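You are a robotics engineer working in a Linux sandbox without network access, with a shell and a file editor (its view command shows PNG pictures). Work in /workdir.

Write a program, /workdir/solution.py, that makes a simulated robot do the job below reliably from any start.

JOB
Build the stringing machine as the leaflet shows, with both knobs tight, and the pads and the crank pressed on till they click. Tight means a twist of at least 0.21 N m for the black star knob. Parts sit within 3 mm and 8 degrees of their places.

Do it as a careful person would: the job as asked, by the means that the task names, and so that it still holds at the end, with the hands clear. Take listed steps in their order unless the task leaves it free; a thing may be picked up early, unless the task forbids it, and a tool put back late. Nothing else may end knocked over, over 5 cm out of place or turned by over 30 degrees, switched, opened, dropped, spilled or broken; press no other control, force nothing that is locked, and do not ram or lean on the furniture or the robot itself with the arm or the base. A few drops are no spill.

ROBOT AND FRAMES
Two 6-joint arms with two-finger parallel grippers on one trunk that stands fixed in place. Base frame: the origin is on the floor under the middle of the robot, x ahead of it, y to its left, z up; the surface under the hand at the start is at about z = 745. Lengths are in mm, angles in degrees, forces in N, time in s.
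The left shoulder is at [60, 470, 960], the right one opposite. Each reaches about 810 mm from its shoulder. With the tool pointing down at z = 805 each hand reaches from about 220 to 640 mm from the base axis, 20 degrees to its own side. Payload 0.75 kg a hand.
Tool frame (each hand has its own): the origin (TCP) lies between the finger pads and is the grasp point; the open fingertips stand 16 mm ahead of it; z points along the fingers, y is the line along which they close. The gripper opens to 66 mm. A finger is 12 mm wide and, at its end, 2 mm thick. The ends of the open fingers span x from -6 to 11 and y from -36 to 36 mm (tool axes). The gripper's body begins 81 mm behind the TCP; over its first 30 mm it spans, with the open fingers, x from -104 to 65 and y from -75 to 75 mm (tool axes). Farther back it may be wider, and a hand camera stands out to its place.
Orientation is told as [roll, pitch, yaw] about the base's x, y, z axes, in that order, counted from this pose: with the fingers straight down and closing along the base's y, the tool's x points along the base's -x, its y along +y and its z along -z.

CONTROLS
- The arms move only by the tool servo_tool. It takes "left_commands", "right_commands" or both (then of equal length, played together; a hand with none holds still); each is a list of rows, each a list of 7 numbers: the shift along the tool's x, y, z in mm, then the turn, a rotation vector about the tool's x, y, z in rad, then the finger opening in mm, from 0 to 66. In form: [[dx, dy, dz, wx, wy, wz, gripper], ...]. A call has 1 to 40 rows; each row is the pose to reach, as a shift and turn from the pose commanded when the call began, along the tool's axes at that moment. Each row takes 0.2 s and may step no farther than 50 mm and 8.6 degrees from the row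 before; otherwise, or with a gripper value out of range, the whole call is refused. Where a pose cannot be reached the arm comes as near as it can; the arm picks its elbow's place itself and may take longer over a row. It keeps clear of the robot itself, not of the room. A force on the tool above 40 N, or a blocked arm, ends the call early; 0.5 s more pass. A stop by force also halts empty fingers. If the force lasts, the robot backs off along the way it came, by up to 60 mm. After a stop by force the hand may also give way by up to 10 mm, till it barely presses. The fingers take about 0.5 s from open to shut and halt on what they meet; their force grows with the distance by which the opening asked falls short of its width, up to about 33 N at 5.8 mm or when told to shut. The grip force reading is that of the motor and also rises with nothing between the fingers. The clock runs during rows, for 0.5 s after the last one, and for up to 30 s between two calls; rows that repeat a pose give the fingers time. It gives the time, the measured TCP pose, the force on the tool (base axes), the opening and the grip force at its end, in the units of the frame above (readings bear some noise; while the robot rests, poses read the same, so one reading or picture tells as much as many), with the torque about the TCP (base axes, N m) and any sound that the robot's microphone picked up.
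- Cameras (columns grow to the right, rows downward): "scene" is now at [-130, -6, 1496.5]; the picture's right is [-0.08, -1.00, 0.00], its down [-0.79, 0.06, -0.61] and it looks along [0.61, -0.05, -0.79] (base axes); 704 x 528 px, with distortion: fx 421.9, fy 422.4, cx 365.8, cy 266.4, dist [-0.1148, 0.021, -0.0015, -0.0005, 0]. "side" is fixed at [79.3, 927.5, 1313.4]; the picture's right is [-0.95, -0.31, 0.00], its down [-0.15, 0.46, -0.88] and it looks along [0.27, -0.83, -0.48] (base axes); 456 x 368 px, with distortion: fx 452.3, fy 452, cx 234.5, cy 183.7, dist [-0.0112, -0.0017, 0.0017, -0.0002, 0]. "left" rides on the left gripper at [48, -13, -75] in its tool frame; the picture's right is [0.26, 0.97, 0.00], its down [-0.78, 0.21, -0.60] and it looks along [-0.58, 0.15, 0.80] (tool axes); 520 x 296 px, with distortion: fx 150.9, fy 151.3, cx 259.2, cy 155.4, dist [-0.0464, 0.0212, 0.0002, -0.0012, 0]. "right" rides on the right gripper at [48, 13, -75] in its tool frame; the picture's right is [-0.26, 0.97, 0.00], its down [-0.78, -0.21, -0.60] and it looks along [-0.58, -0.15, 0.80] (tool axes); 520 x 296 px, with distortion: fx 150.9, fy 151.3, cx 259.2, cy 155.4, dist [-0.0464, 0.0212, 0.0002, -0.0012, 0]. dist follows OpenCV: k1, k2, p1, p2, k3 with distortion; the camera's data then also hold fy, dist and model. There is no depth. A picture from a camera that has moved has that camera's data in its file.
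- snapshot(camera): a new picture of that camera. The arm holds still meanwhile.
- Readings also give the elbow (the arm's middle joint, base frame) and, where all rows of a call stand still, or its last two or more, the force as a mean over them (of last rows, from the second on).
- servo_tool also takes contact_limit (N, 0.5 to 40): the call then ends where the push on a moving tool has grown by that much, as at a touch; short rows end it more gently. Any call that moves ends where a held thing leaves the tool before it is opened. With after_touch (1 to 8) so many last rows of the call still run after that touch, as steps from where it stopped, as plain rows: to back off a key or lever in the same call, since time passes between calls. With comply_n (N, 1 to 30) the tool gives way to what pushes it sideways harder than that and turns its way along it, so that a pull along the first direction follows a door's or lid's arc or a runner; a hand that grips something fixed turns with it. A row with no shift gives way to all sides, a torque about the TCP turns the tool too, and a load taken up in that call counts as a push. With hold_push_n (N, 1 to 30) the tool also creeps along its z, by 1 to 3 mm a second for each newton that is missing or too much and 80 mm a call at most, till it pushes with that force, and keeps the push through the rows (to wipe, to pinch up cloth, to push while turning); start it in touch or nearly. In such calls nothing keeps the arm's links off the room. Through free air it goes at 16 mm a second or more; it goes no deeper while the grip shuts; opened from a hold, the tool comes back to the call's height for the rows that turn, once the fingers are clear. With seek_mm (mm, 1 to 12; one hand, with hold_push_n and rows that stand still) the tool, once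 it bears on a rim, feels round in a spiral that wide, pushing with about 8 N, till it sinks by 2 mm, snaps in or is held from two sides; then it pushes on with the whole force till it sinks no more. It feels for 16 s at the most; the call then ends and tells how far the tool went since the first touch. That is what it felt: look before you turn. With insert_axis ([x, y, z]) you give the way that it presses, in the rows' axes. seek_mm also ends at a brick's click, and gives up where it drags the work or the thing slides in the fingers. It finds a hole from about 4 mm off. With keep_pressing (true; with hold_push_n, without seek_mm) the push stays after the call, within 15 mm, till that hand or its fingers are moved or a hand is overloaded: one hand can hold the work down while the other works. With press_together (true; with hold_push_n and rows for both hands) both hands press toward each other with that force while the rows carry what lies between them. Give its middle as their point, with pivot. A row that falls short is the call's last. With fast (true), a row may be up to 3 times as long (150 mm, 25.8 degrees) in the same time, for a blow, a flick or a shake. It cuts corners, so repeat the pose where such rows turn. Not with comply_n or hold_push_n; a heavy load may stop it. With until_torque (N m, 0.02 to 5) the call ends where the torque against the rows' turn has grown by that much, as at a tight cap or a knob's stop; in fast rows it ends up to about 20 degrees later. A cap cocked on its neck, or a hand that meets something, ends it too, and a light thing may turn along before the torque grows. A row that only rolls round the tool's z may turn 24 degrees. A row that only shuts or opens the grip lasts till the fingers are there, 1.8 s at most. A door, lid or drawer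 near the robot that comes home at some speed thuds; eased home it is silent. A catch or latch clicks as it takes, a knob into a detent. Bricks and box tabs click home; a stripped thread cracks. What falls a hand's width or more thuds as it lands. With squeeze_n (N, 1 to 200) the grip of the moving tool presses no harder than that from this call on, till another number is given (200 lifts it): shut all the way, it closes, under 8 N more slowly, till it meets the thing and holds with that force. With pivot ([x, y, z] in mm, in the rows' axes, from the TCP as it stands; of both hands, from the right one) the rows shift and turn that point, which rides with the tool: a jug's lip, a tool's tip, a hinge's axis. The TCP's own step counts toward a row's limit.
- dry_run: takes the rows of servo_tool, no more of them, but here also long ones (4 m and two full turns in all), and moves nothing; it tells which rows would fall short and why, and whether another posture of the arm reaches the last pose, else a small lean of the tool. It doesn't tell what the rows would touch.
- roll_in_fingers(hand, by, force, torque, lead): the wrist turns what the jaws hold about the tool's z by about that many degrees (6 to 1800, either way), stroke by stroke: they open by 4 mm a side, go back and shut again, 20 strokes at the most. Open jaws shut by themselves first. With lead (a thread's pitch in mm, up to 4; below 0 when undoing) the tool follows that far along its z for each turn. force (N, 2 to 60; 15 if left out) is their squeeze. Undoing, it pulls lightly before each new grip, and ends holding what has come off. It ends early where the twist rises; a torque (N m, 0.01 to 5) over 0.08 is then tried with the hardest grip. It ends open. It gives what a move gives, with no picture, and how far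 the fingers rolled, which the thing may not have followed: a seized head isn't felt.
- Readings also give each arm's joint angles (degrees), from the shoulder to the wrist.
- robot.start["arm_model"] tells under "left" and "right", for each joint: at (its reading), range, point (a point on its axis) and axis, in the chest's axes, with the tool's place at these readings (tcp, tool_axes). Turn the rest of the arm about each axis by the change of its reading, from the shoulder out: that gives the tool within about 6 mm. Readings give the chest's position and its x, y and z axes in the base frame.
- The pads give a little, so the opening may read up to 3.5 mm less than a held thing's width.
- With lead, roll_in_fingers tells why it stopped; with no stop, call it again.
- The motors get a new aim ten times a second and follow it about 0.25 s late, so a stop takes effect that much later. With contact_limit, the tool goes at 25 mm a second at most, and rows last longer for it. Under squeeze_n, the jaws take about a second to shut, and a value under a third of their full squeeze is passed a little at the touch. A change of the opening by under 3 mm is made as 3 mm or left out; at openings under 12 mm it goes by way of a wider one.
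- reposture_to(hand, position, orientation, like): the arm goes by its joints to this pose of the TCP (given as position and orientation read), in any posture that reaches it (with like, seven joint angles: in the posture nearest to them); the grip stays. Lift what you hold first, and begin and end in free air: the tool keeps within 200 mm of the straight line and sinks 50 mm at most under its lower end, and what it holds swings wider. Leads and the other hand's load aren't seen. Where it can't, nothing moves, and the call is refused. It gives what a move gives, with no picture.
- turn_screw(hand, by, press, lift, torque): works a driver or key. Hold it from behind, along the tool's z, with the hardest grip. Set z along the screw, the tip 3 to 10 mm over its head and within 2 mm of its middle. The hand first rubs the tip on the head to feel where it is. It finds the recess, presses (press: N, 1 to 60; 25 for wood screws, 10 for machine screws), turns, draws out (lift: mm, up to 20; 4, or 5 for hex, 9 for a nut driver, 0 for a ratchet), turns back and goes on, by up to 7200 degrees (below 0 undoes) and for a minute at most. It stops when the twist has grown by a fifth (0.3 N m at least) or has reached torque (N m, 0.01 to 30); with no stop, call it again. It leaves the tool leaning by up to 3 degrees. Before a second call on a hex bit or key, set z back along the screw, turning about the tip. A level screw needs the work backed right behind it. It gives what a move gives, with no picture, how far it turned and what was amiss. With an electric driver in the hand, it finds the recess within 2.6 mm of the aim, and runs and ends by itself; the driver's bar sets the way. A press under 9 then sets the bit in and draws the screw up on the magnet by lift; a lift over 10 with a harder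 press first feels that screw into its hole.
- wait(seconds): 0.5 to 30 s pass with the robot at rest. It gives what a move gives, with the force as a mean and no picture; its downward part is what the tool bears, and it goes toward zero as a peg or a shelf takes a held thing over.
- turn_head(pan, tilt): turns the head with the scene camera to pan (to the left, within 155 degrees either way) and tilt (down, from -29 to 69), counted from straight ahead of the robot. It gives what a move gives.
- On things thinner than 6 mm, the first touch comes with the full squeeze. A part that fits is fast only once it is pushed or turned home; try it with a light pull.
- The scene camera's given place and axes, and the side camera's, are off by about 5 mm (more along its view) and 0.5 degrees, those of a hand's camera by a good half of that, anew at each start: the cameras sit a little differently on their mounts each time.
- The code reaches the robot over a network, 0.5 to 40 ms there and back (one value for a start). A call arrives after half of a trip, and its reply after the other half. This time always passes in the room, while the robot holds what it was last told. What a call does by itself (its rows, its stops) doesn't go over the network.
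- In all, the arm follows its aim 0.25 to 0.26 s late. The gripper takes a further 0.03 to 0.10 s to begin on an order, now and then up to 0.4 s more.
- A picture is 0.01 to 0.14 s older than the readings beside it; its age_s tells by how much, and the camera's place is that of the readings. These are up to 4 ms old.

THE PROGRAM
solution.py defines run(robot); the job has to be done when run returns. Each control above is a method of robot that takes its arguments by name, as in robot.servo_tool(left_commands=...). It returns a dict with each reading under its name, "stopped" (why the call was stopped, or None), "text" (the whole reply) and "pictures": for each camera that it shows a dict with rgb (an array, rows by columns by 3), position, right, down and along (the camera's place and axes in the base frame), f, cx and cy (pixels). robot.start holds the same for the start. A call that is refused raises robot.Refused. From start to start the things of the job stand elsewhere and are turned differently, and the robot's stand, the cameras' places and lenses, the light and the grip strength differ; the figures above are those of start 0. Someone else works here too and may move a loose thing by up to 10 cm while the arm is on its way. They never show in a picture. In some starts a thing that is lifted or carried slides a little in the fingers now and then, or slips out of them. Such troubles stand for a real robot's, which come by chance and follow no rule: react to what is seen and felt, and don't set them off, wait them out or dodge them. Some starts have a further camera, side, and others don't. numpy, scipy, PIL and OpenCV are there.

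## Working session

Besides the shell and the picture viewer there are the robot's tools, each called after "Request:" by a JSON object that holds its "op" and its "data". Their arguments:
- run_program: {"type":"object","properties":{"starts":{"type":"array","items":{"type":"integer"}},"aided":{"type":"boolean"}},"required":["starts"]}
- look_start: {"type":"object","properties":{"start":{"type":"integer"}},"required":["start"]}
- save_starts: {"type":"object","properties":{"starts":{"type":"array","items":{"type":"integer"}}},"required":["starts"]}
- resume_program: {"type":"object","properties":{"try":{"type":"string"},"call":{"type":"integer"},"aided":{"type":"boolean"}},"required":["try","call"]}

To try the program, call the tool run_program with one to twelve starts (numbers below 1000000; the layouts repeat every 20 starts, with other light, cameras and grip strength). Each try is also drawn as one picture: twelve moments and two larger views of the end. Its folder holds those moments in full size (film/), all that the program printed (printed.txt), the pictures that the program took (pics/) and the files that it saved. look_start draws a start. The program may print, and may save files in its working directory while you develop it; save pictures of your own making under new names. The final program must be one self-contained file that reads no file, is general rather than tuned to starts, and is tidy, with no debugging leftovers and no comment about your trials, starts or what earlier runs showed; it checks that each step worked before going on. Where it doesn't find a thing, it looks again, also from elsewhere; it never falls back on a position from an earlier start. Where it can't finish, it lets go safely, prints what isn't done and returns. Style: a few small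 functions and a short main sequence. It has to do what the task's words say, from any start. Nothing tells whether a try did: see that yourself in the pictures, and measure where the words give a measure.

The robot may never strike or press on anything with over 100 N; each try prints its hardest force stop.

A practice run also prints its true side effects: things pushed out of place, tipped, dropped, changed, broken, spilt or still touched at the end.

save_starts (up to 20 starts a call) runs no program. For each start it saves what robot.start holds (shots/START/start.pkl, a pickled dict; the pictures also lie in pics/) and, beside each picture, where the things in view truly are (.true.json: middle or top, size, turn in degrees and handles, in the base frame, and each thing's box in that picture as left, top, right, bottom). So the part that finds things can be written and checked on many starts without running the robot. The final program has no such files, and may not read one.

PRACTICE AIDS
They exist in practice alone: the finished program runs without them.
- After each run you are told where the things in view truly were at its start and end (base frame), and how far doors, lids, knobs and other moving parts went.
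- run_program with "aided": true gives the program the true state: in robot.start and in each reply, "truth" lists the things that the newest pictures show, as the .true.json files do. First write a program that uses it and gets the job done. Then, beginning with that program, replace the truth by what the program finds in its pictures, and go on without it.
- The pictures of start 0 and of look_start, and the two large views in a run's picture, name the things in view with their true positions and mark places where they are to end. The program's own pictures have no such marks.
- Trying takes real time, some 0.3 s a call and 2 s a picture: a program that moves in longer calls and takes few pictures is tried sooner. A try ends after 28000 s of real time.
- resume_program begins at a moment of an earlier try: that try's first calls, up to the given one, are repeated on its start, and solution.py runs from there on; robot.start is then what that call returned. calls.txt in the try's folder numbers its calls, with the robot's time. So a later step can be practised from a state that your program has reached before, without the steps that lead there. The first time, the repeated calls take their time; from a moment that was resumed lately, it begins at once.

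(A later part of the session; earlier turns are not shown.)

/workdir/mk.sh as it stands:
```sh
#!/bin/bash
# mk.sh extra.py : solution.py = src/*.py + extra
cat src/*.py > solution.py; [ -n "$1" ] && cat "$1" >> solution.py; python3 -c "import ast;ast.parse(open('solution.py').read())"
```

```bash
cd /workdir && ./mk.sh dbg.py && cat src/a_geom.py src/b_view.py src/c_kin.py src/d_shapes.py
```

```text
import contextlib
import itertools
import re

import cv2
import numpy as np
from scipy.spatial import ConvexHull, cKDTree
from scipy.spatial.transform import Rotation

X, Y, Z = np.eye(3)
DEG = np.pi / 180

# ---------------------------------------------------------------- poses (4 x 4 matrices, mm)


def unit(v):
    return v / np.maximum(np.linalg.norm(v, axis=-1, keepdims=True), 1e-12)


def spin(vector):
    return cv2.Rodrigues(np.asarray(vector, float))[0]


def spin_of(matrix):
    return Rotation.from_matrix(matrix[:3, :3]).as_rotvec()


def pose(place=(0, 0, 0), axes=None):
    out = np.eye(4)
    out[:3, 3] = place
    if axes is not None:
        out[:3, :3] = axes
    return out


def flat(x, y, z, yaw=0.0):
    return pose((x, y, z), spin(Z * yaw))


def inverse(p):
    return pose(-p[:3, :3].T @ p[:3, 3], p[:3, :3].T)


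def carry(p, points):
    return np.asarray(points, float) @ p[:3, :3].T + p[:3, 3]


def nudged(p, step):
    """The pose shifted by step[:3] and turned about its own origin by step[3:], in outer axes."""
    return pose(p[:3, 3] + step[:3], spin(step[3:]) @ p[:3, :3])


def shifted(p, shift):
    return pose(p[:3, 3] + shift, p[:3, :3])


def gap_between(p, origin):
    """The step that nudges origin onto p."""
    return np.r_[p[:3, 3] - origin[:3, 3], spin_of(p[:3, :3] @ origin[:3, :3].T)]


def levered(lever):
    """What a step (6 x 6) does at a point that lies a lever away."""
    steps = np.eye(6)
    steps[:3, 3:] = np.cross(np.eye(3), lever).T
    return steps


def yaw_of(p):
    return np.arctan2(p[1, 0], p[0, 0])


def wrapped(angle, period=2 * np.pi):
    return (angle + period / 2) % period - period / 2


# ---------------------------------------------------------------- shapes made of convex solids


def circle(radius, at=(0, 0), sides=32):
    angles = (np.arange(sides) + 0.5) * 2 * np.pi / sides
    return radius * (1 + 3.3 / sides ** 2) * np.c_[np.cos(angles), np.sin(angles)] + at


def oblong(x0, x1, y0, y1):
    return np.array([[x0, y0], [x1, y0], [x1, y1], [x0, y1]], float)


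def square(side, at=(0, 0)):
    return oblong(-side / 2, side / 2, -side / 2, side / 2) + at


def level(outline, z):
    return np.c_[outline, np.full(len(outline), float(z))]


def prism(outline, z0, z1):
    return np.r_[level(outline, z0), level(outline, z1)]


def rod(radius, z0, z1, at=(0, 0), chamfer=0.0):
    sides = 32 if radius > 9.5 else 16
    body = prism(circle(radius, at, sides), z0, z1 - chamfer)
    return np.r_[body, level(circle(radius - chamfer, at, sides), z1)] if chamfer else body


class Shape:
    """Convex solids (point sets) and rims (outline, height, facing) that show as edges."""

    def __init__(self, solids, rims=(), spacing=2.5):
        self.solids, lines = [], []
        for points in solids:
            hull = ConvexHull(points)
            planes = hull.equations[np.unique(hull.equations.round(5) + 0.0, axis=0, return_index=True)[1]]
            middle = (points.min(0) + points.max(0)) / 2
            self.solids.append((planes, middle, np.linalg.norm(points - middle, axis=1).max()))
            for i, (corners, others) in enumerate(zip(hull.simplices, hull.neighbors)):
                for k, j in enumerate(others):
                    n0, n1 = hull.equations[i, :3], hull.equations[j, :3]
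                    if i < j and n0 @ n1 < 0.9999:
                        a, b = points[np.delete(corners, k)]
                        lines.append((a, b, n0, n1))
        for outline, z, facing in rims:
            ring = level(outline, z)
            lines += [(a, b, Z * facing, Z * 0) for a, b in zip(ring, np.roll(ring, -1, 0))]
        samples = []
        for a, b, n0, n1 in lines:
            length = np.linalg.norm(b - a)
            count = int(np.ceil(length / spacing - 0.01)) or 1
            samples += [np.r_[a + (b - a) * (k + 0.5) / count, (b - a) / length, n0, n1, length / count]
                        for k in range(count)]
        samples = np.array(samples)
        self.points, self.tangents, self.n0, self.n1 = np.split(samples[:, :12], 4, axis=1)
        self.lengths = samples[:, 12]
        self.sharp = (self.n0 * self.n1).sum(1) < 0.8
        self.hulls = list(solids)
        self.corners = np.vstack(solids)
        self.middle = (self.corners.min(0) + self.corners.max(0)) / 2
        self.radius = np.linalg.norm(self.corners - self.middle, axis=1).max()

    def facing(self, eye, outline=False):
        """Indices of the edge samples on the outline and, unless only that is asked, those facing the eye."""
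        sight = unit(eye - self.points)
        f0, f1 = (sight * self.n0).sum(1), (sight * self.n1).sum(1)
        return np.flatnonzero((self.sharp & (np.maximum(f0, f1) > 0.03) & (not outline)) | (f0 * f1 < 0))

    def hides(self, eye, points, margin=-0.25):
        """Which points lie behind the shape, grown by margin, as seen from the eye."""
        rays = points - eye
        span = (rays * rays).sum(1)
        hidden = np.zeros(len(points), bool)

        def passing(rows, middle, radius):
            along = np.clip(rays[rows] @ (middle - eye) / span[rows], 0, 1)
            miss = eye + rays[rows] * along[:, None] - middle
            return rows[(miss * miss).sum(1) < (radius + 2 * abs(margin)) ** 2]

        close = passing(np.arange(len(points)), self.middle, self.radius)
        for planes, middle, radius in self.solids if len(close) else ():
            rows = passing(close, middle, radius)
            if len(rows):
                slope = rays[rows] @ planes[:, :3].T
                cut = (margin - planes[:, :3] @ eye - planes[:, 3]) / np.where(slope == 0, 1e-9, slope)
                enter = np.where(slope < 0, cut, 0).max(1)
                leave = np.where(slope >= 0, cut, 1).min(1)
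                hidden[rows] |= np.maximum(enter, 0) < np.minimum(leave, 1)
        return hidden

    def distance(self, points, within):
        """How near the nearest of the points comes, if nearer than within; below zero inside."""
        points = points[np.linalg.norm(points - self.middle, axis=1) < self.radius + within]
        for planes, middle, radius in self.solids if len(points) else ():
            near = points[np.linalg.norm(points - middle, axis=1) < radius + within]
            if len(near):
                within = min(within, (near @ planes[:, :3].T + planes[:, 3]).max(1).min())
        return within


def clearance(bodies, others, within=25.0):
    """The least gap between two sets of bodies, up to within."""
    for a, b in itertools.product(bodies, others):
        between = inverse(b.pose) @ a.pose
        if np.linalg.norm(carry(between, a.shape.middle) - b.shape.middle) < a.shape.radius + b.shape.radius + within:
            within = min(within, b.shape.distance(carry(between, a.shape.points), max(within, 0)))
            within = min(within, a.shape.distance(carry(inverse(between), b.shape.points), max(within, 0)))
    return within


# ---------------------------------------------------------------- pictures and edge fitting


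class Body:
    """A shape at a pose. sure (6 x 6) weighs a step away from the pose in guess; None fixes the pose.

    With a parent, guess is told in the parent's frame.
    """

    def __init__(self, shape, at, sure=None, margin=-0.25):
        self.shape, self.pose, self.guess, self.sure, self.margin = shape, at, at, sure, margin
        self.parent = None


def sureness(shift, turn):
    """The weights for spreads in mm and in degrees, each one value or three."""
    return np.diag(1 / np.r_[np.ones(3) * shift, np.ones(3) * turn * DEG] ** 2)


class View:
    """A picture with its lens and the camera's pose."""

    def __init__(self, picture):
        self.rgb = picture["rgb"]
        self.smooth = cv2.GaussianBlur(self.rgb.astype(np.float32), (0, 0), 0.7)
        self.focal = np.array([picture["f"], picture.get("fy", picture["f"])])
        self.centre = np.array([picture["cx"], picture["cy"]])
        self.dist = np.array(picture.get("dist", np.zeros(5)), float)
        axes = np.array([picture["right"], picture["down"], picture["along"]], float).T
        self.told = pose(picture["position"], Rotation.from_matrix(axes).as_matrix())
        self.pose = self.guess = self.told
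        self.sure, self.parent, self.paints, self.blockers = None, None, None, []

    def pixels(self, points):
        local = carry(inverse(self.pose), points)
        depth = np.maximum(local[:, 2], 1e-3)
        x, y = local[:, 0] / depth, local[:, 1] / depth
        k1, k2, p1, p2, k3 = self.dist
        r2 = x * x + y * y
        gain = 1 + r2 * (k1 + r2 * (k2 + r2 * k3))
        bent = np.c_[x * gain + 2 * p1 * x * y + p2 * (r2 + 2 * x * x),
                     y * gain + 2 * p2 * x * y + p1 * (r2 + 2 * y * y)]
        return np.clip(bent * self.focal + self.centre, -1e4, 1e4)

    def rays(self, pixels):
        lens = np.array([[self.focal[0], 0, self.centre[0]], [0, self.focal[1], self.centre[1]], [0, 0, 1]])
        straight = cv2.undistortPointsIter(np.asarray(pixels, float).reshape(-1, 1, 2), lens, self.dist,
                                           None, None, (3, 30, 1e-8)).reshape(-1, 2)
        return np.c_[straight, np.ones(len(straight))] @ self.pose[:3, :3].T

    def on_level(self, pixels, z):
        rays = self.rays(pixels)
        return self.pose[:3, 3] + rays * ((z - self.pose[2, 3]) / rays[:, 2])[:, None]

    def inside(self, pixels, border=3):
        size = np.array(self.rgb.shape[1::-1])
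        return ((pixels > border) & (pixels < size - 1 - border)).all(1)

    def colours(self, pixels):
        where = pixels.reshape(len(pixels), -1, 2).astype(np.float32)
        found = cv2.remap(self.smooth, where, None, cv2.INTER_LINEAR, borderMode=cv2.BORDER_REPLICATE)
        return found.reshape(*pixels.shape[:-1], 3)

    def unhidden(self, points, bodies):
        seen = np.ones(len(points), bool)
        for body in bodies:
            back = inverse(body.pose)
            seen &= ~body.shape.hides(carry(back, self.pose[:3, 3]), carry(back, points), body.margin)
        return seen

    def free_of(self, bodies):
        """A mask of the pixels that neither the fingers nor the bodies cover."""
        height, width = self.rgb.shape[:2]
        pixels = np.stack(np.meshgrid(np.arange(1.5, width, 4), np.arange(1.5, height, 4)), -1)
        free = self.unhidden(self.pose[:3, 3] + self.rays(pixels) * 2000, [*bodies, *self.blockers])
        return cv2.resize(cv2.erode(free.reshape(pixels.shape[:2]).astype(np.float32), None), (width, height))

    def shows(self, points):
        """Which points it shows from near by and from well above."""
        rays = points - self.pose[:3, 3]
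        return (self.inside(self.pixels(points), 12) & self.unhidden(points, self.blockers)
                & (np.linalg.norm(rays, axis=1) < 400) & (unit(rays)[:, 2] < -0.55))


class Edges:
    """The edge samples of some bodies that a view shows, and the picture's edges near them."""

    def __init__(self, view, bodies, blockers=(), outline=False):
        self.view, self.bodies = view, bodies
        picks = [body.shape.facing(carry(inverse(body.pose), view.pose[:3, 3]), outline) for body in bodies]
        self.owner = np.concatenate([np.full(len(p), i) for i, p in enumerate(picks)])
        self.index = np.concatenate(picks)
        self.local = np.vstack([b.shape.points[p] for b, p in zip(bodies, picks)])
        steps = np.vstack([b.shape.tangents[p] * b.shape.lengths[p, None] @ b.pose[:3, :3].T
                           for b, p in zip(bodies, picks)])
        points = self.points()
        self.at = view.pixels(points)
        along = (view.pixels(points + 0.1 * steps) - self.at) * 10
        self.normal = unit(along[:, ::-1] * [1, -1])
        self.weight = np.minimum(np.linalg.norm(along, axis=1) / 3, 1)
        self.keep(view.inside(self.at))
        self.keep(view.unhidden(self.points(), [*bodies, *blockers, *view.blockers]))

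    def keep(self, rows):
        for name in ("owner", "index", "local", "at", "normal", "weight"):
            setattr(self, name, getattr(self, name)[rows])

    def points(self):
        poses = np.array([body.pose for body in self.bodies])[self.owner]
        return np.einsum("nij,nj->ni", poses[:, :3, :3], self.local) + poses[:, :3, 3]

    def search(self, reach):
        """Notes each step in colour along the samples' normals, within reach pixels."""
        offsets = np.arange(-np.ceil(reach) - 1.5, np.ceil(reach) + 1.6, 0.5)
        line = self.at[:, None] + self.normal[:, None] * offsets[:, None]
        beside = (self.normal[:, ::-1] * [1, -1])[:, None]
        colours = sum(self.view.colours(line + beside * k) for k in (-1, 0, 1)) / 3
        slope = np.linalg.norm(colours[:, 2:] - colours[:, :-2], axis=2)
        slope /= np.sqrt(colours[:, 1:-1].mean(2) / 150 + 0.25)
        low, mid, high = slope[:, :-2], slope[:, 1:-1], slope[:, 2:]
        self.found = offsets[2:-2] + 0.25 * (low - high) / np.minimum(low - 2 * mid + high, -1e-6)
        self.strength = np.where((mid > low) & (mid >= high), np.clip((mid - 3) / 12, 0, 1), 0)
        self.strength *= np.sqrt(mid / (slope.max(1, keepdims=True) + 1e-6))
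        self.found = np.where(self.strength > 0, self.found, 0)

    def misfit(self, points, tolerance):
        """Each sample's distance from its likeliest edge in pixels, and the trust in that edge."""
        moved = ((self.view.pixels(points) - self.at) * self.normal).sum(1)
        apart = self.found - moved[:, None]
        trust = self.strength / (1 + (apart / tolerance) ** 2) ** 2
        rows, best = np.arange(len(points)), trust.argmax(1)
        return apart[rows, best], trust[rows, best]

    def slopes(self, points):
        """How each sample's pixel moves along its normal for a shift of its point."""
        axes = self.view.pose[:3, :3]
        local = (points - self.view.pose[:3, 3]) @ axes
        scaled = self.normal * self.view.focal / local[:, 2:]
        return np.c_[scaled, -(scaled * local[:, :2]).sum(1) / local[:, 2]] @ axes.T


def equations(found, free, tolerance, arm):
    """The normal equations of the edges for a step of each free thing and, last, of the arm's errors."""
    slots = {id(thing): slice(6 * k, 6 * k + 6) for k, thing in enumerate(free)}
    size = 6 * len(free) + (len(arm.errors) if arm else 0)
    weights, pull = np.zeros((size, size)), np.zeros(size)
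    for edges in found:
        points, view = edges.points(), edges.view
        apart, trust = edges.misfit(points, tolerance)
        slopes, effect = edges.slopes(points), np.zeros((len(points), size))
        for thing, share in [(view, -1)] + [(b, edges.owner[:, None] == k) for k, b in enumerate(edges.bodies)]:
            if id(thing) in slots:
                effect[:, slots[id(thing)]] = share * np.c_[slopes, np.cross(points - thing.pose[:3, 3], slopes)]
        if arm:
            effect[:, 6 * len(free):] = effect[:, slots[id(view)]] @ arm.camera_steps(view.joints)[1]
        weighed = effect.T * (trust * edges.weight / (0.4 + 0.4 * tolerance ** 2))
        weights, pull = weights + weighed @ effect, pull + weighed @ apart
    for thing in free:
        effect, guess = np.zeros((6, size)), thing.parent.pose @ thing.guess if thing.parent else thing.guess
        effect[:, slots[id(thing)]] = np.eye(6)
        if id(thing.parent) in slots:
            effect[:, slots[id(thing.parent)]] = -levered(guess[:3, 3] - thing.parent.pose[:3, 3])
        weighed = effect.T @ thing.sure
        weights, pull = weights + weighed @ effect, pull - weighed @ gap_between(thing.pose, guess)
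    if arm:
        weights[6 * len(free):, 6 * len(free):] += np.diag(ERROR_SPREADS ** -2)
        pull[6 * len(free):] -= arm.errors * ERROR_SPREADS ** -2
    return weights, pull


def fit(views, bodies, blockers=(), reaches=(4, 2.5, 1.5), outline=False, arm=None, still=False):
    """Moves the free bodies, the free views unless still, and the arm's errors till model and pictures agree.

    Gives the covariance of all that was free.
    """
    free = [thing for thing in (*bodies, *(() if still else views)) if thing.sure is not None]
    for reach in reaches:
        found = [edges for edges in (Edges(view, bodies, blockers, outline) for view in views) if len(edges.at)]
        for edges in found:
            edges.search(reach)
        for tolerance in (0.7 * reach, 0.5 * reach, 0.35 * reach):
            weights, pull = equations(found, free, tolerance, arm)
            step = np.linalg.solve(weights, pull)
            for k, thing in enumerate(free):
                thing.pose = nudged(thing.pose, step[6 * k:6 * k + 6])
            if arm:
                arm.correct(step[6 * len(free):], views)
    return np.linalg.inv(weights)


def agreement(views, bodies, blockers=()):
    """The length of model edge that the pictures bear out, and the length in view, in steps of 3 pixels."""
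    borne, shown = 0.0, 1e-6
    for view in views:
        edges = Edges(view, bodies, blockers)
        if len(edges.at):
            edges.search(1.5)
            borne += edges.misfit(edges.points(), 1.2)[1] @ edges.weight
            shown += edges.weight.sum()
    return borne, shown


# ---------------------------------------------------------------- the arms' kinematics

HAND_LENGTH = 199.7
LINKS = np.array([[0, 0, 0], [60, 0, 300], [0, 0, 0], [0, 0, 300], [0, 0, 0], [0, 0, HAND_LENGTH]])
JOINT_RANGE = np.array([[-175, -104, 2, -175, -105, -175], [175, 70, 178, 175, 126, 175]]) * DEG
POINTING_DOWN = np.diag([-1.0, 1, -1])


def shoulder(side):
    """side is 1 for the left arm and -1 for the right."""
    return np.array([60, 470 * side, 960.0])


def chain(side, joints):
    """The tool's pose, and each joint's axis and a point on it."""
    axes, points, turn, place = [], [], np.eye(3), shoulder(side)
    for axis, angle, link in zip((-side * Z, Y, Y, -side * Z, Y, -side * Z), joints, LINKS):
        axes.append(turn @ axis)
        points.append(place)
        turn = turn @ spin(axis * angle)
        place = place + turn @ link
    return pose(place, turn), np.array(axes), np.array(points)


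def joints_for(side, tool):
    """The elbow-up joint angles for a tool pose, or for a stack of them; out of reach, those of the stretched arm."""
    x, y, z = np.moveaxis(tool[..., :3, 3] - HAND_LENGTH * tool[..., :3, 2] - shoulder(side), -1, 0)
    azimuth, reach = np.arctan2(y, x), np.hypot(x, y)
    upper, crook = np.hypot(60, 300), np.arctan2(60, 300)
    bend = np.arccos(np.clip((reach ** 2 + z ** 2 - upper ** 2 - 300 ** 2) / (600 * upper), -1, 1))
    lift = np.arctan2(reach, z) - np.arctan2(300 * np.sin(bend), upper + 300 * np.cos(bend))
    ca, sa, cp, sp = np.cos(azimuth), np.sin(azimuth), np.cos(lift + bend), np.sin(lift + bend)
    forearm = np.stack([cp * ca, cp * sa, -sp, -sa, ca, 0 * ca, sp * ca, sp * sa, cp], -1).reshape(*x.shape, 3, 3)
    rest = forearm @ tool[..., :3, :3]
    return np.stack([-side * azimuth, lift - crook, bend + crook, -side * np.arctan2(rest[..., 1, 2], rest[..., 0, 2]),
                     np.arccos(np.clip(rest[..., 2, 2], -1, 1)), -side * np.arctan2(rest[..., 2, 1], -rest[..., 2, 0])], -1)


def wrist_place(joints):
    """How far out from the shoulder and how far over it the wrist is."""
    upper, fore = joints[..., 1], joints[..., 1] + joints[..., 2]
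    return 60 * np.cos(upper) + 300 * (np.sin(upper) + np.sin(fore)), 300 * (np.cos(upper) + np.cos(fore)) - 60 * np.sin(upper)


def joint_steps(side, joints, point):
    """The step (6 x 6) that a point riding with the hand makes for each joint's turn."""
    _, axes, points = chain(side, joints)
    return np.c_[np.cross(axes, point - points), axes].T


def pose_as_read(position, orientation):
    return pose(position, Rotation.from_euler("xyz", orientation, degrees=True).as_matrix() @ POINTING_DOWN)


def camera_mount(side):
    axes = np.array([[side * 0.256, 0.9667, 0], [-0.7755, side * 0.2053, -0.597], [-0.5772, side * 0.1528, 0.8022]])
    return pose((48, -13 * side, -75), Rotation.from_matrix(axes.T).as_matrix())


# ---------------------------------------------------------------- the things of the job

TABLE = 745.0
BOARD = 9.0
DECK = 33.7
BUSH, SPINDLE, POST = (60, 0), (236.5, 0), 150
FORK_PINS = ((42, 70), (42, -70))

SLAB = prism(oblong(-165, 273.7, -59.4, 59.4), 3, DECK)
BASE = Shape(
    [SLAB, rod(7.8, DECK, DECK + 36), rod(10.7, DECK, DECK + 12, BUSH), rod(23.3, DECK, DECK + 6, SPINDLE),
     rod(15.3, DECK, DECK + 46, SPINDLE), rod(5.4, DECK, DECK + 89.5, SPINDLE),
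     prism(square(8, SPINDLE), DECK + 89.5, DECK + 100)],
    [(circle(4.3, BUSH, 16), DECK + 12, 1)]
    + [(circle(3.1, (x, y), 8), DECK + 0.5, 1) for x in (-146, 173.3) for y in (-44.8, 44.8)], spacing=4)
BOARDS = {1: Shape([prism(oblong(-165, 165, -99.7, 99.7), 0, BOARD)], spacing=6),
          -1: Shape([prism(oblong(-165, 165, -104.7, 104.7), 0, BOARD)], spacing=6)}


def through(outline, height):
    return [(outline, height, 1), (outline, 0, -1)]


def fork_arm(pin):
    way = unit(np.array([36, np.sign(pin[1]) * 50]))
    turns = np.linspace(-90, 90, 7) * DEG
    tip = pin + np.outer(np.cos(turns), way * 10.5) + np.outer(np.sin(turns), way[::-1] * [12, -12])
    return prism(np.r_[tip, np.array([[-8, 20], [17, 20]]) * np.sign(pin)], 0, 9.2)


RING = Shape([rod(27, 0, 12)], through(circle(8.3), 12))
BAR = Shape([prism(oblong(-170, 170, -24, 24), 0, 14)]
            + [solid for x in (-POST, POST) for solid in (prism(square(11.7, (x, 0)), 14, 67), rod(3.6, 67, 82, (x, 0)))],
            through(circle(8.3), 14) + through(circle(4.3, (60, 0), 16), 14) + through(circle(4.3, (-60, 0), 16), 14),
            spacing=3)
PIN = Shape([rod(10, 22.3, 42, chamfer=1.1), rod(3.8, 0, 22.3)])
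TOWER = Shape([prism(square(40), 0, 45)], through(square(13), 45))
FORK = Shape([prism(square(39.8), 0, 9.2), prism(oblong(-36, -20, -14, 14), 0, 9.2)]
             + [solid for pin in FORK_PINS for solid in (fork_arm(pin), rod(3.7, 9.2, 22, pin))], through(square(13), 9.2))
KNOB = Shape([prism(circle(14.2, sides=6), 8, 22), rod(8.7, 0, 8)], [(circle(3.7, sides=16), 0, -1)])
PAD = Shape([rod(9, 0, 20, chamfer=1.4)], [(circle(4, sides=16), 0, -1)])
WHEEL = Shape([rod(26, 0, 10.2)], through(circle(6.6, sides=16), 10.2))
DRUM = Shape([rod(22, 0, 4), rod(15, 4, 30), rod(22, 30, 34)], through(circle(6.1, sides=16), 34))
CRANK = Shape([prism(square(21.6), 0, 12.4), prism(oblong(10.8, 59.6, -7, 7), 0.6, 7.9), rod(8.2, 7.9, 39.6, (50.2, 0), 1.3)],
              through(square(9), 12.4))
HOLDER = Shape([rod(11.7, 0, 24)], [(circle(4.3, sides=16), 24, 1)])

FINGER = np.array([[10.5, 0, 16], [1, 0, 16], [10.5, 2, 16], [1, 2, 16], [27, 0, -42], [27, 10, -42], [-20, 0, -50],
                   [-20, 18, -50], [20, 20, -40]])
KNUCKLE = np.array([[x, y, z] for y in (0, 26) for x, z in
                    ((29, -46), (31, -52), (28, -58), (22, -81), (-24, -81), (-24, -50), (24, -42))])
FINGERS = {side: Shape([FINGER * [1, side, 1], KNUCKLE * [1, side, 1]], spacing=4) for side in (1, -1)}
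HOUSING = Shape([prism(oblong(-30, 30, -75, 75), -104, -81), prism(oblong(-32, 32, -40, 40), -225, -104),
                 prism(oblong(30, 65, -28, 28), -100, -66),
                 np.array([[x, y, z] for y in (-23, 23) for x, z in ((-30, -100), (-103, -94), (-113, -117), (-74, -137), (-30, -125))])],
                spacing=6)
PLATE = Shape([prism(oblong(-100, 181, -630, 630), 700, 834)] + [prism(oblong(-60, 175, y - 85, y + 85), 834, 866) for y in (470, -470)],
              spacing=12)
LEAFLET = Shape([np.array([[x, y, z] for x in (-170, 320) for y, z in ((165, 0), (265, 290), (400, 0))])], spacing=12)
WORK_ROOM = Shape([rod(30, 0, 90), rod(85, 90, 260)], spacing=20)
```

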